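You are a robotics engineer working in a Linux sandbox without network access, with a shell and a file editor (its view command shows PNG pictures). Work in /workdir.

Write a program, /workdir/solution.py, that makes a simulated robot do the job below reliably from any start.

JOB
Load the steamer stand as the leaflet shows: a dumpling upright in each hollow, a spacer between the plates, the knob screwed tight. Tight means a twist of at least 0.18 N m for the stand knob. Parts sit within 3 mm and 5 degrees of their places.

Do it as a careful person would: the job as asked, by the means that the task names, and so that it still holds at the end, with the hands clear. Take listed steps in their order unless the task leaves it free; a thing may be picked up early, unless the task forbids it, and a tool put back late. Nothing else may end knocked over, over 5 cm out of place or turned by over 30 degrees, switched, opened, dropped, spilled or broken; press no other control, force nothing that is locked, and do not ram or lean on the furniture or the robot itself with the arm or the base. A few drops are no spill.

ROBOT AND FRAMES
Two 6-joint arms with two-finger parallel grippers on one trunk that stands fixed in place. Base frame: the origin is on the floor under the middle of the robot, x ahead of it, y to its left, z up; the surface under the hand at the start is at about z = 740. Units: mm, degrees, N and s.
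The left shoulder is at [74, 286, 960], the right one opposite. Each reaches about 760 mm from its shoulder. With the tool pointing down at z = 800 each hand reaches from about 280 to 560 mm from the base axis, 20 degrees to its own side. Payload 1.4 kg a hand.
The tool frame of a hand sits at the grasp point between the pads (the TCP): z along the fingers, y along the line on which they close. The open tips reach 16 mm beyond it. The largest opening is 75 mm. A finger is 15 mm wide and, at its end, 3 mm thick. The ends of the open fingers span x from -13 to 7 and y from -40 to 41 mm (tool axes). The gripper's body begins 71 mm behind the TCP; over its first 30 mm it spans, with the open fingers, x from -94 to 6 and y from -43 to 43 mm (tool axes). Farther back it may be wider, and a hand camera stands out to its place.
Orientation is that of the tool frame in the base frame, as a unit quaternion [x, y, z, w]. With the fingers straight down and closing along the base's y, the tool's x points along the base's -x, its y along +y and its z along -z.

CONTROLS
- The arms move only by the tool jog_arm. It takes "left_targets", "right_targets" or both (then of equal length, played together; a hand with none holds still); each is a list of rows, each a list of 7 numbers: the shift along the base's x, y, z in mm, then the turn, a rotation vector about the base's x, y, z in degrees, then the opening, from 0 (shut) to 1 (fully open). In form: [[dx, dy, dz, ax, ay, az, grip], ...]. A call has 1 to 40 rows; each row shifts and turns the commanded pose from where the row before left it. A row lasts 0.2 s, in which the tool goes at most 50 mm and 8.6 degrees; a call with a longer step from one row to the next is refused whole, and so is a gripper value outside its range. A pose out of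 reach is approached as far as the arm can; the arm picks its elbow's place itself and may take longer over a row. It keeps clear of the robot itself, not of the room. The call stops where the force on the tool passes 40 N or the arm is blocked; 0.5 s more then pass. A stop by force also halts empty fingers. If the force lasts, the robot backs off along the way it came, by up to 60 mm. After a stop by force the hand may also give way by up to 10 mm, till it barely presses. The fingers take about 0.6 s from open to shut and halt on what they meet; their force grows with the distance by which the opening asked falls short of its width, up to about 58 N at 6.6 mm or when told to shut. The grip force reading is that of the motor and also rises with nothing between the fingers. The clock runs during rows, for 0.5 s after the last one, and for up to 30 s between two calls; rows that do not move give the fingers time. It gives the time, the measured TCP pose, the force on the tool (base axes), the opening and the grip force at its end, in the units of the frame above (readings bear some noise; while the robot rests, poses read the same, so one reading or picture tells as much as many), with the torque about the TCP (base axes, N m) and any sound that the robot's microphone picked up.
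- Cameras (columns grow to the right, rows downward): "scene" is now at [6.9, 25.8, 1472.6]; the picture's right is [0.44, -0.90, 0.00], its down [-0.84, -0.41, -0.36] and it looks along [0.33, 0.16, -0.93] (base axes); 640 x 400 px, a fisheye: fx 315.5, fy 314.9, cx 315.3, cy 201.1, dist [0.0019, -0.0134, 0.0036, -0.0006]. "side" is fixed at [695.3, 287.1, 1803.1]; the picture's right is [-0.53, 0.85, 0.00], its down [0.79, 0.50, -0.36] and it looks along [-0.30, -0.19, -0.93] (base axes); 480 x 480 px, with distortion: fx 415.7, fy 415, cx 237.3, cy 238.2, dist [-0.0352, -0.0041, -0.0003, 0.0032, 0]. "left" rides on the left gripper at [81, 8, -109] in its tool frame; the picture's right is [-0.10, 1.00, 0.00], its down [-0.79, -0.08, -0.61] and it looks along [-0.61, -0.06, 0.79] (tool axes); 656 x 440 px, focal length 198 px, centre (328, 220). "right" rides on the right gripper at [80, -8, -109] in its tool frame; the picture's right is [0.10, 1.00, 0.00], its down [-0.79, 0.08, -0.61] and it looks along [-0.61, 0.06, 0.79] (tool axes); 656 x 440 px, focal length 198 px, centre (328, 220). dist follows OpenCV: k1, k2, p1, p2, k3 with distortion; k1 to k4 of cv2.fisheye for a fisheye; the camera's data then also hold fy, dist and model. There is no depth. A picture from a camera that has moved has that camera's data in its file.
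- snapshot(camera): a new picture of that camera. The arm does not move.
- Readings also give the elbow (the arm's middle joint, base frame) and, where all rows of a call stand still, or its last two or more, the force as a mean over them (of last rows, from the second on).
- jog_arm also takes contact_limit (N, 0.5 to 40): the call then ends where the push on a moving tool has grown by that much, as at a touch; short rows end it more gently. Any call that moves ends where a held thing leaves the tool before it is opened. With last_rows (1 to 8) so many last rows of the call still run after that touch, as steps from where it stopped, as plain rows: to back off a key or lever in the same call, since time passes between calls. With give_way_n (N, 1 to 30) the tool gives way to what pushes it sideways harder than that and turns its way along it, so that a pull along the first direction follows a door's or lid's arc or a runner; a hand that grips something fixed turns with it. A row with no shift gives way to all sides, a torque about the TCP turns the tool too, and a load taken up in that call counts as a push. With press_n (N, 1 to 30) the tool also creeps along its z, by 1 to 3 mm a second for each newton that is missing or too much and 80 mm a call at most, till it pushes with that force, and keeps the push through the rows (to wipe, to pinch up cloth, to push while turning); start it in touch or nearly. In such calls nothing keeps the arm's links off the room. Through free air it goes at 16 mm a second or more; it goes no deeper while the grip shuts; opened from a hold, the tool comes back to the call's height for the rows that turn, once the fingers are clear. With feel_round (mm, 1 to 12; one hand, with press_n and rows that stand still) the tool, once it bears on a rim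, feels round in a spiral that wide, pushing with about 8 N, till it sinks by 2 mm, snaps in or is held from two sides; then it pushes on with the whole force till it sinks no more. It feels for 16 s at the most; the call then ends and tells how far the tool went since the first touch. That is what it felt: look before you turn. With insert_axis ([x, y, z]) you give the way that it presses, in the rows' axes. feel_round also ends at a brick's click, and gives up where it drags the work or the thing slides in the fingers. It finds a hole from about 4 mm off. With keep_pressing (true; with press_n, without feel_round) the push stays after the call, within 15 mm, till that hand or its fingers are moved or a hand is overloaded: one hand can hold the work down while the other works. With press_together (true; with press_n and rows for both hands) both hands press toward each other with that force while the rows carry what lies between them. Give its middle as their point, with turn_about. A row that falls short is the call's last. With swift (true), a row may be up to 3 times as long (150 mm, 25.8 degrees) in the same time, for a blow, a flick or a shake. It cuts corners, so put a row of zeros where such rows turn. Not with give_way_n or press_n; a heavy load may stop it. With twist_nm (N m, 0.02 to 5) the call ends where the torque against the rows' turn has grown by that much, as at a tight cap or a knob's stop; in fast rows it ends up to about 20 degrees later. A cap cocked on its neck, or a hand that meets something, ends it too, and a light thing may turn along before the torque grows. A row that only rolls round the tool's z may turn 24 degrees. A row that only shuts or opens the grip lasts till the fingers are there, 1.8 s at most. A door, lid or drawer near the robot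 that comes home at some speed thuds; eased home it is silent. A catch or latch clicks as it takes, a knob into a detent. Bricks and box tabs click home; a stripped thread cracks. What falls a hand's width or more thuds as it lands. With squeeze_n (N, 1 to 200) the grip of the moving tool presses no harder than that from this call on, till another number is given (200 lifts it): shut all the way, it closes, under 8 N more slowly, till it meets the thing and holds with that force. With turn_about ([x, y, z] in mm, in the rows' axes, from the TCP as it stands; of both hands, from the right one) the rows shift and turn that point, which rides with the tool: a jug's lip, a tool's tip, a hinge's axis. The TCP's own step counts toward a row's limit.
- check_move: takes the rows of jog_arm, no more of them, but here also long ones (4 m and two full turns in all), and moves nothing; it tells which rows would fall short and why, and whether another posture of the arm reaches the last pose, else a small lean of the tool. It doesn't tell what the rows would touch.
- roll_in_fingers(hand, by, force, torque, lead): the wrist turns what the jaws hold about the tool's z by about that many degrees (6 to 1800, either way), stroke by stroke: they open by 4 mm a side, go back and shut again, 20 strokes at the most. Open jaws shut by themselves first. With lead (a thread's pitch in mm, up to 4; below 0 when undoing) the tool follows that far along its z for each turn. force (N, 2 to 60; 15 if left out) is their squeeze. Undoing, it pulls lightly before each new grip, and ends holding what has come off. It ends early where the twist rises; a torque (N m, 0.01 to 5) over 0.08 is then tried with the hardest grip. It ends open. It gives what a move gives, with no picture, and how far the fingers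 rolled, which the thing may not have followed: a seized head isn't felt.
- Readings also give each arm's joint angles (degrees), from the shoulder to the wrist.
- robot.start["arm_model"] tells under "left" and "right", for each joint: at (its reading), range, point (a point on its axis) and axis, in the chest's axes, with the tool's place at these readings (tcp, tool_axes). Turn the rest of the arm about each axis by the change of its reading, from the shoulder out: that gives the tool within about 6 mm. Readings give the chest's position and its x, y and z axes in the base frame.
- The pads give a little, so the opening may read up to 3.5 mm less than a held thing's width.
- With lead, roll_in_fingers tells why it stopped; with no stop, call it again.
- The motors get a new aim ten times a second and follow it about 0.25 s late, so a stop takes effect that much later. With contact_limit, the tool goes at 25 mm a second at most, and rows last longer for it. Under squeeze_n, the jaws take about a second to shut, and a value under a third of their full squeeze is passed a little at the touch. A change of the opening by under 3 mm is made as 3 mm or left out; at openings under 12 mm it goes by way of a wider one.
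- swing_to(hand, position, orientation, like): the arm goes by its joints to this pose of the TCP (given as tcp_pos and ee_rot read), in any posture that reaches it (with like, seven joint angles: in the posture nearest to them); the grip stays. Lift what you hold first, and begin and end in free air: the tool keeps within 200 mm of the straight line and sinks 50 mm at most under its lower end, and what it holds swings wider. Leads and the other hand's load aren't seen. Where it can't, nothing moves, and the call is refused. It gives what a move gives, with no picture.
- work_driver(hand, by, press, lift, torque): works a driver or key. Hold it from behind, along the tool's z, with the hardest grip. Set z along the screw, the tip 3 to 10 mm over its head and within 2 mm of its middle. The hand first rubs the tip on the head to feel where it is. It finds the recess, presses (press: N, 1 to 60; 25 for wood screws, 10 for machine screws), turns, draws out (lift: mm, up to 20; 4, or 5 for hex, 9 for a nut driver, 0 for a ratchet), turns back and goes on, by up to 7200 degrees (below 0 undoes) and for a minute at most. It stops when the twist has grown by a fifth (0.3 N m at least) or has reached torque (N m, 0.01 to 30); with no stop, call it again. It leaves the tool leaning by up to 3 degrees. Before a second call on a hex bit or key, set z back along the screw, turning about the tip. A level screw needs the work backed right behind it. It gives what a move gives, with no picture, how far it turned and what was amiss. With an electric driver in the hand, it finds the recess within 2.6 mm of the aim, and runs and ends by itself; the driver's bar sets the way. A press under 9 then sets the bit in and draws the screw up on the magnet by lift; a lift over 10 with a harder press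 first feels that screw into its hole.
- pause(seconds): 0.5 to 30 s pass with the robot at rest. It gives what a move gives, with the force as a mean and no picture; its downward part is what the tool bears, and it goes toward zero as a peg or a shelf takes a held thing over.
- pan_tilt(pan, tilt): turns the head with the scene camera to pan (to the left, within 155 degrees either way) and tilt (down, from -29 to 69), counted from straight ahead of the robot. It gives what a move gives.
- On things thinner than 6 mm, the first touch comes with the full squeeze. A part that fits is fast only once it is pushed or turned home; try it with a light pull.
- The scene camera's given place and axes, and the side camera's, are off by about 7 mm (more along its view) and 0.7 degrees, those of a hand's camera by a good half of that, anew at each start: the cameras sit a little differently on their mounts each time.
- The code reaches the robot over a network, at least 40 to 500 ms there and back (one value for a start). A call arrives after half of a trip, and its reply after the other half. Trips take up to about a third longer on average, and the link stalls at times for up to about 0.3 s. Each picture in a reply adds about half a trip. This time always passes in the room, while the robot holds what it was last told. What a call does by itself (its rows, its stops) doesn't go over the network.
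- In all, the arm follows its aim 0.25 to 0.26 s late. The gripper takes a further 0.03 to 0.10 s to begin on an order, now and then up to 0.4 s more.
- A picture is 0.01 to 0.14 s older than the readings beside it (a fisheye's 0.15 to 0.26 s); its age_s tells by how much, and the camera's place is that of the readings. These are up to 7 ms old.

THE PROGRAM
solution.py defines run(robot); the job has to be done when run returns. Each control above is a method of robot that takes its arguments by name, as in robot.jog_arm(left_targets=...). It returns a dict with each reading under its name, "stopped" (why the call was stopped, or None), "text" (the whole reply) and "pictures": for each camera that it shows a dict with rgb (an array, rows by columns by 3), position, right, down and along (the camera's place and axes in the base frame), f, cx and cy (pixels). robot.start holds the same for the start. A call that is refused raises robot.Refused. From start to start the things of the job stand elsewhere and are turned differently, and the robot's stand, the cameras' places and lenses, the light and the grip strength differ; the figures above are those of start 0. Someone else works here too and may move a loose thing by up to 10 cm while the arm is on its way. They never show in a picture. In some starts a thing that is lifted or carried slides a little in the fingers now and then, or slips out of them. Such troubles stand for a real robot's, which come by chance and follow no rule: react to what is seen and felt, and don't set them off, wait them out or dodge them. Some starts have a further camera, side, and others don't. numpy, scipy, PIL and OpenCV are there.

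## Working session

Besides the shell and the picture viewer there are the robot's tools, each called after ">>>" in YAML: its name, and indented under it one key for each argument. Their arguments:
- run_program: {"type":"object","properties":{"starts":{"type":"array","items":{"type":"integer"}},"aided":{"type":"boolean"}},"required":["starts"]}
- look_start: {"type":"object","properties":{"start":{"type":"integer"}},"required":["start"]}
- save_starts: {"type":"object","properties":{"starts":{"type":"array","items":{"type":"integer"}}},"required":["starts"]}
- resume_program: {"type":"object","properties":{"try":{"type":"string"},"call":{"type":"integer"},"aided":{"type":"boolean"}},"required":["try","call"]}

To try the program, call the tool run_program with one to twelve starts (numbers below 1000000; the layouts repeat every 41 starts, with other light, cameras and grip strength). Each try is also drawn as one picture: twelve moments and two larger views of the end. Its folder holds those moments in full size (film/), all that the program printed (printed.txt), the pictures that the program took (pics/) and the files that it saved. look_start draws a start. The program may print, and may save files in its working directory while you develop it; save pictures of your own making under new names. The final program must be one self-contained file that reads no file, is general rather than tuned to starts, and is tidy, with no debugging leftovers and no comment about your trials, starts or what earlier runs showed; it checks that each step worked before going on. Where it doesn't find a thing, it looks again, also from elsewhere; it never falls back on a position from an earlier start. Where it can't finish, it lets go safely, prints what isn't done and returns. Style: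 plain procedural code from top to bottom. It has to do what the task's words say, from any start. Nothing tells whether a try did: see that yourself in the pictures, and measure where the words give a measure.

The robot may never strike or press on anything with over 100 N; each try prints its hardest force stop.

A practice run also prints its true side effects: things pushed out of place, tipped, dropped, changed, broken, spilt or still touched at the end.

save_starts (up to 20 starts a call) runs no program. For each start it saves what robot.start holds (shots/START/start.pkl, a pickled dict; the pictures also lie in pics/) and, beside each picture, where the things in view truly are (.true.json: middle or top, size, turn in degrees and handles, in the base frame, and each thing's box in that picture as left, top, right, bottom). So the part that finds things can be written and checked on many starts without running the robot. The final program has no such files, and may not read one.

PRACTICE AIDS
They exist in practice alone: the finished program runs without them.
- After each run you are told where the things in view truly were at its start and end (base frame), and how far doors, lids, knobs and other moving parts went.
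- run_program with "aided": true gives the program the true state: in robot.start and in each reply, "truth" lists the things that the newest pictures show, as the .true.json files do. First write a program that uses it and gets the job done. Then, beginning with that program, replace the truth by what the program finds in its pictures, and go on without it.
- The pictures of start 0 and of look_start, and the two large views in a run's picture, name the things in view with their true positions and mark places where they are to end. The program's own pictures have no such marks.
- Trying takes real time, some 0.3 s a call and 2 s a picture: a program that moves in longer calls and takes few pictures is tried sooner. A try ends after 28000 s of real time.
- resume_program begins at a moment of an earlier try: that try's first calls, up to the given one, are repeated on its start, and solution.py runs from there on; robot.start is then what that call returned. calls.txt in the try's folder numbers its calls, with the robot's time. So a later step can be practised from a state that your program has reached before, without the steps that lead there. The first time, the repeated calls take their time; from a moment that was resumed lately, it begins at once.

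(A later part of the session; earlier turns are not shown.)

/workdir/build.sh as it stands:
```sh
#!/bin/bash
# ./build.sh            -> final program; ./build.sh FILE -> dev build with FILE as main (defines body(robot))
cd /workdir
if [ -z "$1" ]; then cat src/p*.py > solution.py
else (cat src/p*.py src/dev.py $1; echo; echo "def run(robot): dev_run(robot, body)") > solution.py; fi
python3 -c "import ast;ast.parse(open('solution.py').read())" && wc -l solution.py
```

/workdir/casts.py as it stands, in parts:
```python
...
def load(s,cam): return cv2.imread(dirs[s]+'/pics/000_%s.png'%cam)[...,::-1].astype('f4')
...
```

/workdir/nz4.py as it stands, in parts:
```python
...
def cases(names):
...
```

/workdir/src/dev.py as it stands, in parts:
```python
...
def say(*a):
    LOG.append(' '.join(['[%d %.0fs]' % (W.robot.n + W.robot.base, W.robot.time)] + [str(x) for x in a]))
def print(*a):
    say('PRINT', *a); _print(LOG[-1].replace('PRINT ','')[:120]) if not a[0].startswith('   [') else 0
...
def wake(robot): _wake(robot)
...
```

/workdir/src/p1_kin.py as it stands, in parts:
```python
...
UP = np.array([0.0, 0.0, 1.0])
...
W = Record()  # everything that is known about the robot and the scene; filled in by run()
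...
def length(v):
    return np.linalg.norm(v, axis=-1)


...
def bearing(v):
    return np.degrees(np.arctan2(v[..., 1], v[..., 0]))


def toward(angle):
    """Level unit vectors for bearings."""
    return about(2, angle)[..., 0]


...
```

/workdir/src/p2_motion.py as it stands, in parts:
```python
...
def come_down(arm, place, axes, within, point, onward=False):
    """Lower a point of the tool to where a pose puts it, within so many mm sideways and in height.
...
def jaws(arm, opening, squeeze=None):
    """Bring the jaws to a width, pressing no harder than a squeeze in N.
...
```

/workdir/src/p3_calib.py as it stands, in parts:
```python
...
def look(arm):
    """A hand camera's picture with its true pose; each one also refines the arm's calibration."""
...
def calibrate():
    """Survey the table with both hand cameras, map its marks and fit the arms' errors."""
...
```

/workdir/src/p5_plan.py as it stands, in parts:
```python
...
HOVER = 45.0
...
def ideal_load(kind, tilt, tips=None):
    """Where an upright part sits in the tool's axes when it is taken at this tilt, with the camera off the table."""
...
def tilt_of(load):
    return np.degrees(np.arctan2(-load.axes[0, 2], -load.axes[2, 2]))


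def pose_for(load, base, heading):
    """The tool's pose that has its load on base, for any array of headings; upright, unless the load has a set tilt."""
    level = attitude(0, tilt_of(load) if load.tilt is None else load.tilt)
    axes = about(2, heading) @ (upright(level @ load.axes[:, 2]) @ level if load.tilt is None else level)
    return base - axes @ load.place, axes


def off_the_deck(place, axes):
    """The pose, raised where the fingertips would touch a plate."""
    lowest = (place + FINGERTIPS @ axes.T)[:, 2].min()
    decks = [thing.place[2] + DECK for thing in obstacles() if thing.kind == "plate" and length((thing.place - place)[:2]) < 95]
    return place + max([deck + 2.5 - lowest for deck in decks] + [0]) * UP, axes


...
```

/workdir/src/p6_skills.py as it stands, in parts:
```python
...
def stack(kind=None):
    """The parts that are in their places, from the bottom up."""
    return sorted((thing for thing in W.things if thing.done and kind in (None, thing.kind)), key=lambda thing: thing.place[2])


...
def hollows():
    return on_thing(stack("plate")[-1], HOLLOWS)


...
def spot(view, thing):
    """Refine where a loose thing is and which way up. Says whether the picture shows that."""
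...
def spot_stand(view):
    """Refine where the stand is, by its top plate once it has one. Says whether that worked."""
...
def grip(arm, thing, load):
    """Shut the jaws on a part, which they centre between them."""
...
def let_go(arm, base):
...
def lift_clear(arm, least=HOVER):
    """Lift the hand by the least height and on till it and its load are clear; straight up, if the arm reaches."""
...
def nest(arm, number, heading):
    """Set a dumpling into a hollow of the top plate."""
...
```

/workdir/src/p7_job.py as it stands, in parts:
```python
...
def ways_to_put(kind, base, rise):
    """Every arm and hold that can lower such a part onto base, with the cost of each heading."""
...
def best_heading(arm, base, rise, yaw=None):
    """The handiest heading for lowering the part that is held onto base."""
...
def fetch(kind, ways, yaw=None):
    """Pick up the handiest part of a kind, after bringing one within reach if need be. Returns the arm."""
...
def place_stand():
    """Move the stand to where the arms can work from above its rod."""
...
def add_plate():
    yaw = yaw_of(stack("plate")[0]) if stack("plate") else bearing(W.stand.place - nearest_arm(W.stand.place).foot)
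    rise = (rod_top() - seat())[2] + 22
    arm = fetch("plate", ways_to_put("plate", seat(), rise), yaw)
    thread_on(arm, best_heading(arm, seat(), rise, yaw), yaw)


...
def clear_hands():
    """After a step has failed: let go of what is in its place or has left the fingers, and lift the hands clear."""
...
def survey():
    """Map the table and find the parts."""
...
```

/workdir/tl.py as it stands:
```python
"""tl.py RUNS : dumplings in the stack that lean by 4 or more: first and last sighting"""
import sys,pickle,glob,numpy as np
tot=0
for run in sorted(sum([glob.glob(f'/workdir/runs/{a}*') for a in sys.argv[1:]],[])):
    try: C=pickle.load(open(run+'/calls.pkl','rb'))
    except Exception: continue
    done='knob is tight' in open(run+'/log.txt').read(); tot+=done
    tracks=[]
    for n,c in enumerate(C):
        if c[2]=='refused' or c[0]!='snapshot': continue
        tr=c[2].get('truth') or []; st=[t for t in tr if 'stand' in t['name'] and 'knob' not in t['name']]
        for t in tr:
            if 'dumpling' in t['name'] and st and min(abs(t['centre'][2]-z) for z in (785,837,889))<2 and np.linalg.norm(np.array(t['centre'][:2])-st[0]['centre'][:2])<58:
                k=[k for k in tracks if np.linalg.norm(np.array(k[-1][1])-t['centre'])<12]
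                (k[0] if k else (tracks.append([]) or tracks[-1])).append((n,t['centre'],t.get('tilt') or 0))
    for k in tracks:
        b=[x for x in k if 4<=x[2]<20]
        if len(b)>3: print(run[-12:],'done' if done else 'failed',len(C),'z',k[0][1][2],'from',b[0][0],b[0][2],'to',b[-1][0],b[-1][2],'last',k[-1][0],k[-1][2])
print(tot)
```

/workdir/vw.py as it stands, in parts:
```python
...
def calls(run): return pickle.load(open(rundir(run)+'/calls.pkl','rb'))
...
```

```bash
cd /workdir; cat nz4.py; python3 nz4.py 058 2>&1 | tail -12; python3 tl.py 058 2>&1 | tail -5; grep -h "KNOB" runs/058_*/log.txt | cut -c1-120; for d in runs/058_*; do grep "\] turn" $d/log.txt | tail -1 | cut -c1-120; done
```

```text
"""nz4.py RUNS : true offsets (radial, tangential; along, across) of nested dumplings, with the measurements"""
import sys,pickle,glob,re,numpy as np
np.set_printoptions(precision=2,suppress=True,linewidth=200)
vec=lambda s:np.array(s.split(),float)
def cases(names):
  for run in sorted(sum([glob.glob(f'/workdir/runs/{a}*') for a in names if a[0]!='-'],[])):
    try: C=pickle.load(open(run+'/calls.pkl','rb')); L=open(run+'/log.txt').read().split('\n'); VW={d['call']:d for d in pickle.load(open(run+'/views.pkl','rb'))}
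    except Exception: continue
    tilt=None; sp=None; down=None; hand=[]; w=0
    for l in L:
        m=re.search(r'FETCH dumpling \[.*?\] (\w+) tilt (\S+)',l)
        if m: arm,tilt=m[1],float(m[2]); hand=[]
        m=re.search(r'\] down \[(.*?)\]',l)
        if m: down=vec(m[1])
        m=re.search(r'spot dumpling (\w+) .* (\d\.\d\d) (\d\.\d\d) (-?\d\.\d\d) doubt (\S+)',l)
        if m: sp=m.groups()
        m=re.search(r'in hand dumpling (\w+) \[(.*?)\].*\] (\d+\.\d) (\d+\.\d) T',l)
        if m: w=float(m[3]); hand.append(vec(m[2]))
        m=re.match(r'\[(\d+) \d+s\] NESTED \[(.*?)\] T \[(.*?)\]',l)
        if not m or int(m[1])>=len(C) or C[int(m[1])][0]!='snapshot' or int(m[1]) not in VW: continue
        T=C[int(m[1])][2].get('truth') or []; P=[t for t in T if 'plate' in t['name'] and t['centre'][2]>770]; D=[t for t in T if 'dumpling' in t['name']]
        if not P or not D: continue
        p=max(P,key=lambda t:t['centre'][2]); tool=VW[int(m[1])]['tool']
        D=[d for d in D if d['centre'][2]>p['centre'][2]]
        if not D: continue
        d=min(D,key=lambda d:np.linalg.norm(np.array(d['centre'][:2])-tool[0][:2]))
        r=np.array(d['centre'][:2])-p['centre'][:2]; a=np.degrees(np.arctan2(r[1],r[0])); y=p.get('yaw') or 0
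        k=y+45*np.round((a-y)/45); e=np.array([np.cos(np.radians(k)),np.sin(np.radians(k))]); off=r-50*e
        ac=tool[1][:2,1]/np.linalg.norm(tool[1][:2,1]); R=np.array([[ac[1],-ac[0]],ac])
        yield dict(run=run.split('/')[-1],call=int(m[1]),arm=arm,tilt=tilt,w=w,off=off,rt=np.array([off@e,off@[-e[1],e[0]]]),R=R,meas=vec(m[2])[:2],down=down,hand=hand,score=float(sp[3]),doubt=float(sp[4]),dz=d['centre'][2]-p['centre'][2],lean=d.get('tilt'),k=(k-y)%90,ptilt=p.get('tilt'),yaw=d.get('yaw'),size=d['size'])
if __name__=='__main__':
    Z=[c for c in cases(sys.argv[1:]) if c['w']>28 and np.linalg.norm(c['off'])<8 and c['dz']==9]
    g=lambda k:np.array([c[k] for c in Z]); n=np.linalg.norm(g('off'),axis=1)
    print(len(Z),'k',np.unique(g('k')),'radial/tang',g('rt').mean(0),g('rt').std(0),'hist',np.histogram(n,[0,1,1.5,2,2.5,3,3.5,4,9])[0])
    for t in np.unique(g('tilt')):
        B=[c for c in Z if c['tilt']==t]; A=np.array([np.r_[c['R']@c['off'],c['R']@c['meas'],c['R']@(c['off']-c['meas']),c['R']@c['down'][:2],c['R']@(c['off']+c['down'][:2])] for c in B])
        print('tilt',t,len(B),'true|meas|true-meas|down|true+down',A.mean(0),A.std(0))
    for r in np.unique(g('run')):
        B=[c for c in Z if c['run']==r]
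        if len(B)>7: A=np.array([c['R']@c['off'] for c in B]); print(r,len(B),A.mean(0),A.std(0),end=' | ')
121 k [45.] radial/tang [-0.33  0.06] [1.07 1.04] hist [39 35 30  6  9  2  0  0]
tilt -12.0 4 true|meas|true-meas|down|true+down [-0.1  -0.21 -0.02 -0.28 -0.08  0.07 -0.28  0.23 -0.37  0.03] [1.13 1.24 1.11 0.34 0.57 0.94 0.22 0.61 1.03 0.87]
tilt -0.0 62 true|meas|true-meas|down|true+down [-0.21 -0.02  0.03 -0.14 -0.24  0.12 -0.28 -0.08 -0.49 -0.1 ] [1.2  1.04 1.04 0.98 0.96 0.74 0.57 0.62 1.09 0.88]
tilt 12.0 22 true|meas|true-meas|down|true+down [-0.27  0.31 -0.44  0.46  0.16 -0.16 -0.19  0.03 -0.46  0.34] [0.82 1.21 0.82 0.79 0.93 0.95 0.4  0.53 0.91 1.13]
tilt 24.0 19 true|meas|true-meas|down|true+down [-0.11  0.22 -0.12  0.46  0.01 -0.24 -0.22  0.01 -0.33  0.23] [1.01 0.74 1.26 0.98 1.05 1.11 0.56 0.5  1.   0.75]
tilt 35.0 11 true|meas|true-meas|down|true+down [-0.14  0.16  0.13  0.52 -0.27 -0.36 -0.25  0.06 -0.39  0.22] [1.04 0.82 1.14 1.03 0.88 0.9  0.53 0.53 0.93 0.72]
tilt 45.0 3 true|meas|true-meas|down|true+down [-0.07  1.1   3.94  0.74 -4.01  0.36 -0.28 -0.35 -0.35  0.75] [1.49 0.56 2.98 1.37 1.59 0.88 0.31 0.19 1.79 0.73]
058_start411 10 [-0.47 -0.51] [0.95 1.39] | 058_start414 10 [-0.04  0.21] [0.93 1.01] | 058_start415 10 [-0.28  0.09] [1.35 0.87] | 058_start420 11 [-0.1  -0.22] [0.85 0.89] | 058_start422 9 [-0.26  0.14] [0.79 1.15] | 058_start423 9 [-0.59  0.9 ] [1.03 0.94] | 058_start426 10 [-0.14 -0.14] [1.61 1.31] | 058_start469 10 [0.11 0.09] [0.89 0.89] | 058_start472 10 [-0.31 -0.13] [1.25 0.56] | 058_start547 12 [-0.31  0.03] [1.16 0.9 ] | 058_start555 10 [-0.06  0.28] [1.05 0.57] | 058_start88 10 [0.12 0.77] [0.84 0.76] | 12
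[801 1646s] KNOB [0.   0.   1.09] 1.00 0.76 2192.1538028987206 T none
[660 1278s] KNOB [0.   0.   0.12] 1.00 0.60 2194.520279194854 T none
[696 1360s] KNOB [0.   0.   0.81] 1.00 0.64 2191.3535670130645 T none
[725 1342s] KNOB [ 0.    0.   -0.55] 1.00 0.75 2200.206631676423 T none
[705 1448s] KNOB [ 0.   0.  -0.4] 1.00 0.51 2196.9571276932375 T none
[711 1461s] KNOB [0.   0.   0.42] 1.00 0.40 2197.158035910284 T none
[775 1611s] KNOB [0.   0.   0.13] 1.00 0.43 2196.2940947999746 T none
[714 1289s] KNOB [ 0.    0.   -0.06] 1.00 0.52 2196.5430138398733 T none
[740 1359s] KNOB [ 0.    0.   -2.63] 1.00 0.57 2188.7537527183504 T none
[790 1824s] KNOB [0.   0.   2.35] 1.00 0.32 2195.1102238826043 T none
[729 1364s] KNOB [ 0.    0.   -0.88] 1.00 0.36 2201.4718160119887 T none
[730 1580s] KNOB [ 0.    0.   -1.13] 1.00 0.57 2195.805794631158 T none
[794 1638s] turn 2192 [-0.32  0.56 -1.02] [ 0.9 -2.  14.5] [0.33 0.   0.48]
[653 1271s] turn 2194 [-1.28 -0.91 -0.38] [-2.2 -1.9 14.7] [ 0.28 -0.05  0.45]
[689 1353s] turn 2191 [ 0.2  -1.37  0.78] [-1.5 -0.3 16. ] [ 0.1  -0.04  0.38]
[718 1335s] turn 2200 [ 0.35 -0.41  0.21] [-0.4 -0.4 15.4] [0.04 0.03 0.51]
[698 1440s] turn 2196 [-1.35  1.35 -0.47] [-1.7  0.5 15.1] [ 0.1  -0.02  0.41]
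[704 1453s] turn 2197 [-1.19 -0.54  1.09] [-2.   1.3 16.9] [ 0.05 -0.09  0.49]
[768 1604s] turn 2196 [-0.23  0.77 -0.67] [-0.1 -0.6 15.4] [0.08 0.   0.47]
[707 1282s] turn 2196 [-1.79  0.91 -0.39] [-1.1 -0.1 16.1] [ 0.13 -0.02  0.49]
[733 1352s] turn 2188 [ 0.47 -1.1  -0.06] [-1.3  0.6 15. ] [-0.1  -0.09  0.38]
[783 1815s] turn 2195 [ 1.27 -0.86  0.2 ] [ 0.1 -1.2 17.4] [ 0.12 -0.09  0.47]
[722 1357s] turn 2201 [ 0.98 -0.56  0.44] [-1.3  1.6 16.6] [-0.02 -0.08  0.44]
[723 1572s] turn 2195 [-2.24 -1.47 -1.19] [ 0.4 -2.2 18.4] [ 0.16 -0.11  0.46]
```

```bash
cd /workdir; sed -n 1,27p src/p4_things.py | cut -c1-220; python3 - <<'EOF'
import sys; sys.argv=['x']
from nz4 import *
Z=[c for c in cases(['036','04','058']) if c['w']>28 and np.linalg.norm(c['off'])<8 and c['dz']==9 and c['k']==45]
n=np.array([np.linalg.norm(c['off']) for c in Z]); m=np.array([np.linalg.norm(c['meas']) for c in Z]); print(len(Z),np.histogram(n,np.arange(0,5.1,.5))[0],np.histogram(m,np.arange(0,5.1,.5))[0])
for c in Z:
    if np.linalg.norm(c['off'])>2.9: print(c['run'],c['call'],c['tilt'],'true',c['off'],'meas',c['meas'],'down',c['down'],'lean',c['lean'],'doubt',c['doubt'],'hand',np.array(c['hand']).ravel())
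import json; print(json.load(open('shots/410/pics/000_left.true.json'))[:1] if isinstance(json.load(open('shots/410/pics/000_left.true.json')),list) else str(json.load(open('shots/410/pics/000_left.true.json')))[:600])
EOF
```

```text
# ---------------------------------------------------------------- shapes

# Every part is round. Its outline is given as (radius, height above its base).
PROFILES = {
    "stand": [(62, 2.6), (13.5, 15), (12, 22)],
    "rod": [(4, 0), (4, 168)],
    "plate": [(63, 0), (76, 11), (84, 11), (84, 12.2), (12, 12.2), (12, 28)],
    "spacer": [(11, 0), (11, 23), (10, 24)],
    "knob": [(11, 0), (11, 9), (14.7, 13), (14.7, 29), (12, 32)],
    "dumpling": [(12, 0), (15.8, 2.5), (18.2, 6.5), (19.2, 11.5), (18.8, 16), (16.8, 21.5), (12.8, 27), (7.5, 32), (3.2, 36), (1.5, 39)]}
HEIGHT = {kind: profile[-1][1] for kind, profile in PROFILES.items()}
RADIUS = {kind: max(r for r, _ in profile) for kind, profile in PROFILES.items()}
WAIST = {"stand": 2.6, "plate": 12.2, "spacer": 12.0, "knob": 21.0, "dumpling": 11.5}  # where each is widest
FALLEN = {"spacer": [90], "knob": [84, 180]}  # the leans at which these can lie; a dumpling can at almost any
SMALL = {"spacer": 30, "knob": 20, "dumpling": 42}  # the parts that can fall over, and the lean from which they right themselves
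DECK = 12.2
HOLLOWS = 50 * toward(45 + 90.0 * np.arange(4)) + 3 * UP
STEAM_HOLES = np.array([r * toward(90.0 * k + angle) + DECK * UP for k in range(4)
                        for r, angle in [(58, 0), (66, -5), (66, 5), (75, -9), (75, 0), (75, 9)]])
PLEATS, PLEATED, PLEAT_ANGLES = 11, 0.43, np.arange(66) * 360 / 66
PLEAT_POINTS = np.array([np.interp(z, [15, 21, 27, 33], [16.9, 14.7, 10.5, 5.2]) * toward(PLEAT_ANGLES) + z * UP for z in np.arange(13, 30, 2.0)])
COUNT = {"stand": 1, "plate": 3, "spacer": 2, "knob": 1, "dumpling": 12}
NEAR = 45.0  # distances beyond this are of no interest


566 [ 62  94 165 107  82  46  10   0   0   0] [ 53 157 143 113  62  22   9   4   1   0]
036_start19 641 -0.0 true [-0.22 -3.06] meas [-0.22 -2.37] down [-0.76  0.22 -1.55] lean 0 doubt 0.19 hand [ 0.63  0.34 -0.06 -0.03 -0.72 -0.22]
036_start21 475 12.0 true [-0.51  2.9 ] meas [-1.14  2.06] down [ 0.38 -1.16 -1.21] lean 0 doubt 0.16 hand [ 0.8  -0.    0.41  0.14  0.11 -0.51]
040_start59 487 24.0 true [0.68 2.92] meas [0.52 2.12] down [-0.12 -0.58  0.27] lean 0 doubt 0.49 hand [ 0.41 -0.68 -0.01  0.01 -0.48  0.42]
040_start59 510 24.0 true [1.68 2.92] meas [-0.87 -0.05] down [-0.05 -0.04 -1.26] lean 0 doubt 0.43 hand [ 0.39  0.02 -0.04 -0.23  0.28  0.25]
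040_start60 582 -0.0 true [-0.7  -3.06] meas [-2.7  -1.82] down [ 1.16  0.08 -0.12] lean 1 doubt 0.77 hand [ 0.33 -0.59 -0.1  -0.01  3.18 -0.31]
040_start61 174 -0.0 true [-1.93 -2.62] meas [-1.74 -1.21] down [ 0.8  -0.12  0.66] lean 0 doubt 0.17 hand [ 0.67  0.75 -0.14  0.19  0.22  0.24]
040_start63 177 -0.0 true [1.06 2.78] meas [-0.45  2.08] down [ 0.31 -1.34 -0.25] lean 1 doubt 0.47 hand [ 0.33  0.38 -0.07  0.37  3.56 -0.01]
042_start10 195 -0.0 true [-2.68 -1.34] meas [-2.84 -1.84] down [-0.04  0.55 -0.77] lean 0 doubt 0.31 hand [ 0.75  0.34  0.16  0.02 -2.95 -0.52]
047_start17 112 -0.0 true [-2.75 -1.72] meas [-2.35 -0.89] down [ 0.07 -0.06 -0.72] lean 0 doubt 0.13 hand [ 0.14 -0.47  0.12 -0.21 -0.55  0.57]
047_start22 478 24.0 true [1.06 2.78] meas [1.18 2.32] down [-1.22 -0.38 -1.79] lean 0 doubt 0.69 hand [-0.43  0.19 -0.17 -0.11 -0.31 -0.07 -0.29 -0.18]
047_start22 499 24.0 true [1.06 2.78] meas [-0.25  0.47] down [-0.5  -0.58  0.52] lean 0 doubt 0.47 hand [-0.23 -0.2   0.14  0.01  0.21  0.31]
047_start23 122 -0.0 true [ 2.75 -1.28] meas [ 1.46 -0.57] down [-0.46  0.94 -0.59] lean 0 doubt 0.17 hand [ 0.24 -0.37 -0.14 -0.18 -0.26 -0.22]
047_start42 171 -0.0 true [2.23 2.27] meas [-1.65  1.95] down [-0.31 -0.04 -0.49] lean 1 doubt 1.6 hand [-0.12 -0.1  -0.33  0.08  1.51  0.54]
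048_start90 137 -0.0 true [ 0.19 -3.36] meas [-0.19 -2.53] down [-1.    0.61 -0.89] lean 0 doubt 0.14 hand [0.27 0.5  0.13 0.26 0.08 0.5 ]
058_start411 159 -0.0 true [2.23 2.27] meas [-0.4  3.5] down [-0.75 -1.08  1.1 ] lean 1 doubt 0.9 hand [ 0.15  0.43 -0.24  0.36  2.4   0.45]
058_start422 140 -0.0 true [2.72 1.25] meas [0.73 1.34] down [-0.14 -1.16  0.71] lean 0 doubt 0.23 hand [0.14 0.28 0.04 0.27 1.35 0.17]
058_start423 351 -0.0 true [ 1.73 -2.77] meas [-0.72 -1.81] down [0.51 0.46 0.09] lean 0 doubt 0.77 hand [-0.11  0.06 -0.27  0.11  2.21  0.41]
058_start426 547 12.0 true [ 1.25 -2.72] meas [0.05 1.9 ] down [-0.21 -0.83 -0.43] lean 0 doubt 1.26 hand [ 0.65 -0.04  0.18  0.05  0.19  0.24  0.62  0.46]
{'time_s': 0.0, 'things': [{'name': 'steamer stand', 'centre': [475.0, 20.0, 824.0], 'size': [124.0, 124.0, 168.0], 'yaw': 41.0, 'tilt': 0, 'foot_top_z': [740.0, 908.0], 'box': [310, 199, 368, 298]}, {'name': 'steamer plate', 'centre': [346.0, 215.0, 754.0], 'size': [168.0, 168.0, 28.0], 'yaw': -90.0, 'tilt': 0, 'foot_top_z': [740.0, 768.0], 'box': [396, 90, 513, 197]}, {'name': 'rice dumpling', 'centre': [315.0, -153.0, 764.0], 'size': [38.0, 36.0, 40.0], 'yaw': -86.0, 'tilt': 0, 'foot_top_z': [744.0, 783.0], 'box': [211, 162, 236, 185]}, {'name': 'rice dumpling', 'centre': [319.0, -221.0, 76
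```

```bash
cd /workdir; cat > ex18.py <<'EOF'
def body(robot):
    wake(robot); calibrate(); survey(); rng=np.random.default_rng(int(abs(W.stand.place[0])))
    while not stack('stand'): place_stand()
    add_plate()
    for number in range(2):
        arm=fetch('dumpling',ways_to_put('dumpling',hollows()[number],HOVER)); h=best_heading(arm,hollows()[number],HOVER); tilt=tilt_of(arm.load)
        nest(arm,number,h); d=stack('dumpling')[-1]; d=min(stack('dumpling'),key=lambda d:length(d.place-hollows()[number]))
        load=ideal_load('dumpling',tilt)
        for i in range(9):
            try:
                jaws(arm,50); come_down(arm,*off_the_deck(*pose_for(load,d.place,h)),(2.5,2.2),load.place); grip(arm,d,load)
                want=(3.5,4.5,5.5)[i%3]*toward(rng.uniform(0,360))
                come_down(arm,*off_the_deck(*pose_for(arm.load,hollows()[number]+want+2.5*UP,h)),(1.4,1.8),arm.load.place)
                let_go(arm,hollows()[number]); lift_clear(arm); view=look(arm); spot_stand(view); d.place=hollows()[number]; spot(view,d)
                T=W.robot.truth; p=max((t for t in T if 'plate' in t['name']),key=lambda t:t['centre'][2])
                t=min((t for t in T if 'dumpling' in t['name']),key=lambda t:length(np.array(t['centre'])-d.place))
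                r=np.array(t['centre'],float)-p['centre']; k=p['yaw']+45+90*np.round((bearing(r)-p['yaw']-45)/90)
                say('OFF',*np.r_[want[:2],(r-50*toward(k))[:2],(d.place-hollows()[number])[:2],r[2],t.get('tilt',0),t['yaw']].round(2))
            except Trouble as e:
                say('TROUBLE',e); clear_hands(); return
_print0=_print
def _print(s):
    if 'real' in s or 'Trace' in s or 'Error' in s: _print0(s)
EOF
./build.sh ex18.py
```

```text
2650 solution.py
```

>>> run_program:
  starts: [413,417,418,425,429]
  aided: true

```text
start 413: the program ran to its end; ended at 650 s after 464 calls; force stops 0; side effects: none; picture: runs/059_start413/film.png
truly, at the start (base frame, mm): steamer stand middle [573.0, 193.0, 824.0], turned 125.0 degrees; steamer plate middle [396.0, 395.0, 754.0], turned -82.0 degrees; rice dumpling middle [378.0, 15.0, 764.0], turned -93.0 degrees; rice dumpling middle [374.0, -53.0, 764.0], turned -56.0 degrees; rice dumpling middle [370.0, -121.0, 764.0], turned -19.0 degrees; rice dumpling middle [366.0, -189.0, 764.0], turned 18.0 degrees; brass spacer middle [663.0, 62.0, 752.0], turned -121.0 degrees; steamer plate middle [412.0, 651.0, 754.0], turned -64.0 degrees; rice dumpling middle [445.0, 11.0, 764.0], turned -56.0 degrees; rice dumpling middle [442.0, -57.0, 764.0], turned -19.0 degrees; rice dumpling middle [438.0, -125.0, 764.0], turned 18.0 degrees; rice dumpling middle [434.0, -193.0, 764.0], turned 55.0 degrees; brass spacer middle [587.0, 32.0, 752.0], turned -102.0 degrees; steamer plate middle [581.0, 448.0, 754.0], turned -52.0 degrees; rice dumpling middle [513.0, 7.0, 764.0], turned -19.0 degrees; rice dumpling middle [509.0, -61.0, 764.0], turned 18.0 degrees
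truly, at the end (base frame, mm): steamer stand middle [381.0, 169.0, 824.0], turned 117.0 degrees; steamer plate middle [381.0, 168.0, 776.0], turned -114.0 degrees; rice dumpling middle [378.0, 15.0, 764.0], turned -93.0 degrees; rice dumpling middle [367.0, 213.0, 786.0], turned -12.0 degrees; rice dumpling middle [370.0, -121.0, 764.0], turned -19.0 degrees; rice dumpling middle [366.0, -189.0, 764.0], turned 18.0 degrees; brass spacer middle [663.0, 62.0, 752.0], turned -121.0 degrees; steamer plate middle [412.0, 651.0, 754.0], turned -64.0 degrees; rice dumpling middle [427.0, 183.0, 785.0], turned 35.0 degrees; rice dumpling middle [442.0, -57.0, 764.0], turned -19.0 degrees; rice dumpling middle [438.0, -125.0, 764.0], turned 18.0 degrees; rice dumpling middle [434.0, -193.0, 764.0], turned 55.0 degrees; brass spacer middle [587.0, 32.0, 752.0], turned -102.0 degrees; steamer plate middle [581.0, 448.0, 754.0], turned -52.0 degrees; rice dumpling middle [513.0, 7.0, 764.0], turned -19.0 degrees; rice dumpling middle [509.0, -61.0, 764.0], turned 18.0 degrees
real 474 cpu 64

start 417: the program ran to its end; ended at 412 s after 268 calls; force stops 0; side effects: steam dumpling broken; picture: runs/059_start417/film.png
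truly, at the start (base frame, mm): steamer stand middle [486.0, 96.0, 824.0], turned -76.0 degrees; steamer plate middle [383.0, 283.0, 754.0], turned -83.0 degrees; rice dumpling middle [305.0, -74.0, 764.0], turned -93.0 degrees; rice dumpling middle [301.0, -142.0, 764.0], turned -56.0 degrees; rice dumpling middle [298.0, -210.0, 764.0], turned -19.0 degrees; rice dumpling middle [294.0, -278.0, 764.0], turned 18.0 degrees; brass spacer middle [608.0, 63.0, 752.0], turned -111.0 degrees; steamer plate middle [393.0, 538.0, 754.0], turned -87.0 degrees; rice dumpling middle [373.0, -78.0, 764.0], turned -56.0 degrees; rice dumpling middle [369.0, -146.0, 764.0], turned -19.0 degrees; rice dumpling middle [366.0, -214.0, 764.0], turned 18.0 degrees; rice dumpling middle [362.0, -282.0, 764.0], turned 55.0 degrees; brass spacer middle [618.0, -61.0, 752.0], turned -89.0 degrees; steamer plate middle [518.0, 415.0, 754.0], turned -50.0 degrees; rice dumpling middle [441.0, -82.0, 764.0], turned -19.0 degrees; rice dumpling middle [437.0, -149.0, 764.0], turned 18.0 degrees
truly, at the end (base frame, mm): steamer stand middle [329.0, 79.0, 824.0], turned -90.0 degrees; steamer plate middle [328.0, 78.0, 776.0], turned -39.0 degrees; rice dumpling middle [320.0, 128.0, 785.0], turned 4.0 degrees; rice dumpling middle [301.0, -142.0, 764.0], turned -56.0 degrees; rice dumpling middle [298.0, -210.0, 764.0], turned -19.0 degrees; rice dumpling middle [294.0, -278.0, 764.0], turned 18.0 degrees; brass spacer middle [608.0, 63.0, 752.0], turned -111.0 degrees; steamer plate middle [393.0, 538.0, 754.0], turned -87.0 degrees; rice dumpling middle [373.0, -78.0, 764.0], turned -56.0 degrees; rice dumpling middle [369.0, -146.0, 764.0], turned -19.0 degrees; rice dumpling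 middle [366.0, -214.0, 764.0], turned 18.0 degrees; rice dumpling middle [362.0, -282.0, 764.0], turned 55.0 degrees; brass spacer middle [618.0, -61.0, 752.0], turned -89.0 degrees; steamer plate middle [518.0, 415.0, 754.0], turned -50.0 degrees; rice dumpling middle [441.0, -82.0, 764.0], turned -19.0 degrees; rice dumpling middle [437.0, -149.0, 764.0], turned 18.0 degrees
real 301 cpu 46

start 418: the program ran to its end; ended at 660 s after 451 calls; force stops 0; side effects: none; picture: runs/059_start418/film.png
truly, at the start (base frame, mm): steamer stand middle [468.0, 92.0, 824.0], turned 7.0 degrees; steamer plate middle [271.0, 275.0, 754.0], turned -91.0 degrees; rice dumpling middle [274.0, -70.0, 764.0], turned -89.0 degrees; rice dumpling middle [275.0, -138.0, 764.0], turned -52.0 degrees; rice dumpling middle [276.0, -206.0, 764.0], turned -15.0 degrees; rice dumpling middle [278.0, -274.0, 764.0], turned 22.0 degrees; brass spacer middle [584.0, -35.0, 752.0], turned -11.0 degrees; steamer plate middle [331.0, 512.0, 754.0], turned -73.0 degrees; rice dumpling middle [342.0, -69.0, 764.0], turned -52.0 degrees; rice dumpling middle [343.0, -137.0, 764.0], turned -15.0 degrees; rice dumpling middle [344.0, -205.0, 764.0], turned 22.0 degrees; rice dumpling middle [346.0, -273.0, 764.0], turned 59.0 degrees; brass spacer middle [615.0, -98.0, 752.0], turned -116.0 degrees; steamer plate middle [463.0, 346.0, 754.0], turned -27.0 degrees; rice dumpling middle [410.0, -67.0, 764.0], turned -15.0 degrees; rice dumpling middle [411.0, -135.0, 764.0], turned 22.0 degrees
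truly, at the end (base frame, mm): steamer stand middle [324.0, 80.0, 824.0], turned -7.0 degrees; steamer plate middle [324.0, 80.0, 776.0], turned 140.0 degrees; rice dumpling middle [274.0, -70.0, 764.0], turned -89.0 degrees; rice dumpling middle [275.0, -138.0, 764.0], turned -52.0 degrees; rice dumpling middle [276.0, -206.0, 764.0], turned -15.0 degrees; rice dumpling middle [278.0, -274.0, 764.0], turned 22.0 degrees; brass spacer middle [584.0, -35.0, 752.0], turned -11.0 degrees; steamer plate middle [331.0, 512.0, 754.0], turned -73.0 degrees; rice dumpling middle [330.0, 32.0, 785.0], turned -39.0 degrees; rice dumpling middle [375.0, 85.0, 785.0], turned -9.0 degrees; rice dumpling middle [344.0, -205.0, 764.0], turned 22.0 degrees; rice dumpling middle [346.0, -273.0, 764.0], turned 59.0 degrees; brass spacer middle [615.0, -98.0, 752.0], turned -116.0 degrees; steamer plate middle [463.0, 346.0, 754.0], turned -27.0 degrees; rice dumpling middle [410.0, -67.0, 764.0], turned -15.0 degrees; rice dumpling middle [411.0, -135.0, 764.0], turned 22.0 degrees
real 475 cpu 63

start 425: the program ran to its end; ended at 738 s after 442 calls; force stops 0; side effects: none; picture: runs/059_start425/film.png
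truly, at the start (base frame, mm): steamer stand middle [522.0, 154.0, 824.0], turned -97.0 degrees; steamer plate middle [414.0, 344.0, 754.0], turned -90.0 degrees; rice dumpling middle [335.0, 6.0, 764.0], turned -86.0 degrees; rice dumpling middle [340.0, -61.0, 764.0], turned -49.0 degrees; rice dumpling middle [345.0, -129.0, 764.0], turned -12.0 degrees; rice dumpling middle [350.0, -197.0, 764.0], turned 25.0 degrees; brass spacer middle [667.0, 9.0, 752.0], turned 166.0 degrees; steamer plate middle [429.0, 603.0, 754.0], turned -69.0 degrees; rice dumpling middle [402.0, 11.0, 764.0], turned -49.0 degrees; rice dumpling middle [407.0, -56.0, 764.0], turned -12.0 degrees; rice dumpling middle [413.0, -124.0, 764.0], turned 25.0 degrees; rice dumpling middle [418.0, -192.0, 764.0], turned 62.0 degrees; brass spacer middle [561.0, 11.0, 752.0], turned -69.0 degrees; steamer plate middle [598.0, 494.0, 754.0], turned -49.0 degrees; rice dumpling middle [470.0, 17.0, 764.0], turned -12.0 degrees; rice dumpling middle [475.0, -51.0, 764.0], turned 25.0 degrees
truly, at the end (base frame, mm): steamer stand middle [357.0, 153.0, 824.0], turned -111.0 degrees; steamer plate middle [356.0, 153.0, 776.0], turned 62.0 degrees; rice dumpling middle [335.0, 6.0, 764.0], turned -86.0 degrees; rice dumpling middle [369.0, 105.0, 785.0], turned -30.0 degrees; rice dumpling middle [345.0, -129.0, 764.0], turned -12.0 degrees; rice dumpling middle [350.0, -197.0, 764.0], turned 25.0 degrees; brass spacer middle [667.0, 9.0, 752.0], turned 166.0 degrees; steamer plate middle [429.0, 603.0, 754.0], turned -69.0 degrees; rice dumpling middle [311.0, 137.0, 785.0], turned -113.0 degrees; rice dumpling middle [407.0, -56.0, 764.0], turned -12.0 degrees; rice dumpling middle [413.0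, -124.0, 764.0], turned 25.0 degrees; rice dumpling middle [418.0, -192.0, 764.0], turned 62.0 degrees; brass spacer middle [561.0, 11.0, 752.0], turned -69.0 degrees; steamer plate middle [598.0, 494.0, 754.0], turned -49.0 degrees; rice dumpling middle [470.0, 17.0, 764.0], turned -12.0 degrees; rice dumpling middle [475.0, -51.0, 764.0], turned 25.0 degrees
real 481 cpu 61

start 429: the program ran to its end; ended at 622 s after 445 calls; force stops 0; side effects: none; picture: runs/059_start429/film.png
truly, at the start (base frame, mm): steamer stand middle [502.0, 147.0, 824.0], turned -83.0 degrees; steamer plate middle [396.0, 315.0, 754.0], turned -90.0 degrees; rice dumpling middle [345.0, 10.0, 764.0], turned -90.0 degrees; rice dumpling middle [345.0, -58.0, 764.0], turned -53.0 degrees; rice dumpling middle [345.0, -126.0, 764.0], turned -16.0 degrees; rice dumpling middle [344.0, -194.0, 764.0], turned 21.0 degrees; brass spacer middle [619.0, 28.0, 752.0], turned -126.0 degrees; steamer plate middle [396.0, 515.0, 754.0], turned -70.0 degrees; rice dumpling middle [413.0, 9.0, 764.0], turned -53.0 degrees; rice dumpling middle [413.0, -59.0, 764.0], turned -16.0 degrees; rice dumpling middle [413.0, -127.0, 764.0], turned 21.0 degrees; rice dumpling middle [412.0, -195.0, 764.0], turned 58.0 degrees; brass spacer middle [565.0, -110.0, 752.0], turned 96.0 degrees; steamer plate middle [609.0, 412.0, 754.0], turned -55.0 degrees; rice dumpling middle [481.0, 9.0, 764.0], turned -16.0 degrees; rice dumpling middle [481.0, -59.0, 764.0], turned 21.0 degrees
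truly, at the end (base frame, mm): steamer stand middle [349.0, 136.0, 824.0], turned -94.0 degrees; steamer plate middle [350.0, 136.0, 776.0], turned 156.0 degrees; rice dumpling middle [345.0, 10.0, 764.0], turned -90.0 degrees; rice dumpling middle [400.0, 152.0, 785.0], turned -47.0 degrees; rice dumpling middle [345.0, -126.0, 764.0], turned -16.0 degrees; rice dumpling middle [344.0, -194.0, 764.0], turned 21.0 degrees; brass spacer middle [619.0, 28.0, 752.0], turned -126.0 degrees; steamer plate middle [396.0, 515.0, 754.0], turned -70.0 degrees; rice dumpling middle [371.0, 88.0, 786.0], turned -27.0 degrees; rice dumpling middle [413.0, -59.0, 764.0], turned -16.0 degrees; rice dumpling middle [413.0, -127.0, 764.0], turned 21.0 degrees; rice dumpling middle [412.0, -195.0, 764.0], turned 58.0 degrees; brass spacer middle [565.0, -110.0, 752.0], turned 96.0 degrees; steamer plate middle [609.0, 412.0, 754.0], turned -55.0 degrees; rice dumpling middle [481.0, 9.0, 764.0], turned -16.0 degrees; rice dumpling middle [481.0, -59.0, 764.0], turned 21.0 degrees
real 454 cpu 62
```

```bash
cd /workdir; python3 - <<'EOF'
import glob,re,numpy as np
np.set_printoptions(precision=2,suppress=True,linewidth=200)
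R=[]
for f in sorted(glob.glob('runs/059_*/log.txt')):
    for l in open(f):
        if '] OFF' in l: R.append([float(x) for x in l.split('OFF')[1].split()])
        if 'TROUBLE' in l: print(f,l)
R=np.array(R); L=lambda a:np.linalg.norm(a,axis=1)
w,t,m=L(R[:,:2]),L(R[:,2:4]),L(R[:,4:6])
for v in (3.5,4.5,5.5):
    k=abs(w-v)<.1; o=np.argsort(t[k]); print(v,k.sum()); print(' true',t[k][o]); print(' tilt',R[k,7][o]); print(' meas',m[k][o])
print('meas-true sd',(R[:,4:6]-R[:,2:4]).std(0))
for lo,hi in ((0,0),(1,1),(2,3),(4,5),(6,20)):
    k=(R[:,7]>=lo)&(R[:,7]<=hi)
    if k.any(): print('tilt',lo,hi,k.sum(),'true',t[k].mean().round(2),t[k].std().round(2),'meas',m[k].mean().round(2),m[k].std().round(2))
EOF
tail -14 runs/059_start417/log.txt | cut -c1-170
```

```text
runs/059_start417/log.txt [265 407s] TROUBLE the dumpling has left the fingers

3.5 27
 true [0.67 0.77 1.43 1.55 1.84 1.85 1.98 2.02 2.12 2.12 2.22 2.28 2.28 2.3  2.38 2.41 2.59 2.61 2.66 2.74 2.8  2.89 3.03 3.12 3.14 3.14 3.23]
 tilt [0. 0. 0. 0. 0. 0. 0. 2. 0. 2. 0. 1. 0. 2. 0. 1. 0. 0. 0. 1. 1. 0. 0. 0. 0. 1. 0.]
 meas [0.67 1.96 0.87 2.32 2.22 1.76 1.56 2.16 2.01 1.48 2.06 2.11 2.56 1.37 1.57 2.75 2.6  1.92 1.99 2.94 2.04 3.09 2.49 3.03 1.51 1.59 2.44]
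4.5 27
 true [0.69 0.97 1.03 1.32 1.33 1.75 1.81 1.85 1.89 2.08 2.1  2.12 2.17 2.18 2.2  2.27 2.39 2.5  2.66 2.78 2.83 2.85 2.9  2.92 3.06 3.23 3.59]
 tilt [0. 0. 0. 0. 1. 2. 1. 0. 0. 0. 1. 0. 2. 1. 2. 1. 1. 1. 0. 0. 0. 1. 0. 1. 0. 0. 6.]
 meas [0.37 0.93 1.19 1.97 2.4  1.84 2.68 1.54 2.29 1.34 2.11 2.03 2.56 2.97 1.25 3.16 1.75 1.86 2.19 3.05 2.9  2.01 1.7  2.64 2.36 2.07 2.15]
5.5 26
 true [1.35 1.63 1.95 2.05 2.27 2.4  2.41 2.5  2.58 2.65 2.75 2.75 2.85 2.89 2.92 2.93 3.09 3.14 3.22 3.24 3.35 3.76 3.83 3.84 3.91 4.26]
 tilt [ 0.  1.  1.  0.  3.  0.  1.  0.  1.  0.  0.  1.  1.  1.  1.  8.  0.  1.  4.  0.  7.  9. 10.  5.  6.  8.]
 meas [2.12 2.21 2.18 3.03 2.   2.43 2.17 2.83 2.43 2.44 2.2  2.45 2.29 2.68 2.54 1.24 2.45 1.25 3.47 2.08 3.12 3.61 3.5  3.24 1.91 1.68]
meas-true sd [0.78 0.66]
tilt 0 0 41 true 2.24 0.75 meas 2.05 0.64
tilt 1 1 23 true 2.47 0.47 meas 2.31 0.45
tilt 2 3 7 true 2.12 0.17 meas 1.81 0.44
tilt 4 5 2 true 3.53 0.31 meas 3.36 0.11
tilt 6 20 7 true 3.66 0.4 meas 2.46 0.87
[237 373s] spot dumpling True (array([320.91, 130.69, 765.  ]), array([-0.51,  2.51,  0.  ]), 0) 1.00 0.46 0.79 doubt 0.15 T [ 2.1 -0.7  0. ] tilt 0
[237 373s] OFF 0.35 3.48 0.23 2.27 -0.51 2.51 9.0 0.0 4.0
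[241 378s] down [-0.93  0.85 -0.9 ] [0.1 0.5 1.3]
[248 384s] grip [0.8  1.5  6.34] 31.6 2.6
[248 384s] pleats 0.75
[248 384s] in hand dumpling True [ 0.38 -0.39] [0. 0. 0.] 31.6 2.6 T [ 2.1 -0.5 -0. ] tilt 0
[250 388s] down [-0.11  1.05 -1.22] [0.3 0.3 0.1]
[254 393s] stack [ 0.02 -0.05 -0.8 ] 0.5 24 doubt 0.17 T [ 1.9 -0.3  0.8] tilt 0
[254 393s] spot dumpling True (array([317.95, 127.94, 765.  ]), array([-3.05, -0.15,  0.  ]), 0) 1.00 0.17 0.75 doubt 0.17 T [2.  0.1 0. ] tilt 0
[254 393s] OFF -4.44 -0.71 -2.77 0.27 -3.05 -0.15 9.0 0.0 8.0
[258 400s] down [ 0.03  0.47 -1.42] [-0.7 -0.1  1.4]
[265 407s] grip [-0.19  0.18  6.48] 30.9 0.1
[265 407s] TROUBLE the dumpling has left the fingers
[266 408s] PRINT    [266] stopped in row 1 (left hand): the held thing left the tool; the commanded pose is now the measured one
```

```bash
cd /workdir; cat > cg.py <<'EOF'
"""cg.py RUN A B : gripper view of calls"""
import sys,pickle,glob
C=pickle.load(open(glob.glob(f'/workdir/runs/{sys.argv[1]}*')[0]+'/calls.pkl','rb'))
for n in range(int(sys.argv[2]),int(sys.argv[3])+1):
    k,kw,r=C[n]
    if k!='jog_arm' or r=='refused': print(n,k); continue
    h='left' if 'left_targets' in kw else 'right'; T=kw[h+'_targets']
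    print(n,h,len(T),'ask %.1f'%(75*T[-1][6]),kw.get('squeeze_n'),'shift',[round(sum(t[i] for t in T),1) for i in range(3)],'-> w',r[h+'_width'],'f',r[h+'_finger_force'],'dt %.1f'%(r['time']-C[n-1][2]['time']),r['stopped'] or '')
EOF
python3 cg.py 059_start417 241 248; python3 cg.py 059_start417 258 266; python3 gs7.py 058 059 2>&1 | tail
```

```text
241 left 5 ask 50.0 None shift [-3.0, -3.4, -13.0] -> w 50.0 f 0.1 dt 1.6 
242 left 1 ask 50.0 None shift [7.4, -0.8, 7.4] -> w 50.0 f 0.0 dt 0.8 
243 left 1 ask 38.4 200 shift [0.0, 0.0, 0.0] -> w 37.9 f 0.0 dt 1.1 
244 left 1 ask 38.4 None shift [0.5, 0.4, 0.5] -> w 37.9 f 0.1 dt 0.8 
245 left 5 ask 0.0 3.4 shift [0.0, 0.0, 0.0] -> w 31.6 f 2.5 dt 1.8 
246 left 1 ask 0.0 None shift [0.0, 0.0, 0.0] -> w 31.6 f 2.5 dt 0.7 
247 left 2 ask 31.2 None shift [0.0, 0.0, 0.0] -> w 31.6 f 2.6 dt 1.0 
248 snapshot
258 left 6 ask 50.0 None shift [-1.7, -1.1, -13.4] -> w 49.6 f 0.0 dt 1.8 
259 left 1 ask 50.0 None shift [4.9, -2.7, 7.9] -> w 49.6 f 0.1 dt 0.8 
260 left 1 ask 38.4 200 shift [0.0, 0.0, 0.0] -> w 38.6 f 0.0 dt 0.9 
261 left 1 ask 38.4 None shift [0.1, -0.1, 0.5] -> w 38.6 f 0.0 dt 0.8 
262 left 5 ask 0.0 3.4 shift [0.0, 0.0, 0.0] -> w 30.9 f 3.4 dt 2.5 
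263 left 1 ask 0.0 None shift [0.0, 0.0, 0.0] -> w 30.9 f 3.0 dt 0.7 
264 left 2 ask 30.5 None shift [0.0, 0.0, 0.0] -> w 30.9 f 0.1 dt 1.5 
265 snapshot
058 (3.4, 5) 145 bad 0 w0 [38.  38.4 38.8] dt [1.7 1.9 2.2] w [29.8 30.8 31.5 32.5] 
059 (3.4, 5) 82 bad 1 w0 [37.9 38.3 38.9] dt [1.7 1.8 2.3] w [28.2 29.7 31.2 32. ] 38.0>26.4/5.4,2.3sTraceback (most recent call last):
  File "/workdir/cg.py", line 8, in <module>
    print(n,h,len(T),'ask %.1f'%(75*T[-1][6]),kw.get('squeeze_n'),'shift',[round(sum(t[i] for t in T),1) for i in range(3)],'-> w',r[h+'_width'],'f',r[h+'_finger_force'],'dt %.1f'%(r['time']-C[n-1][2]['time']),r['stopped'] or '')
                                                                                                                                                                                               ~~~~~~~~~^^^^^^^^
KeyError: 'time'
```

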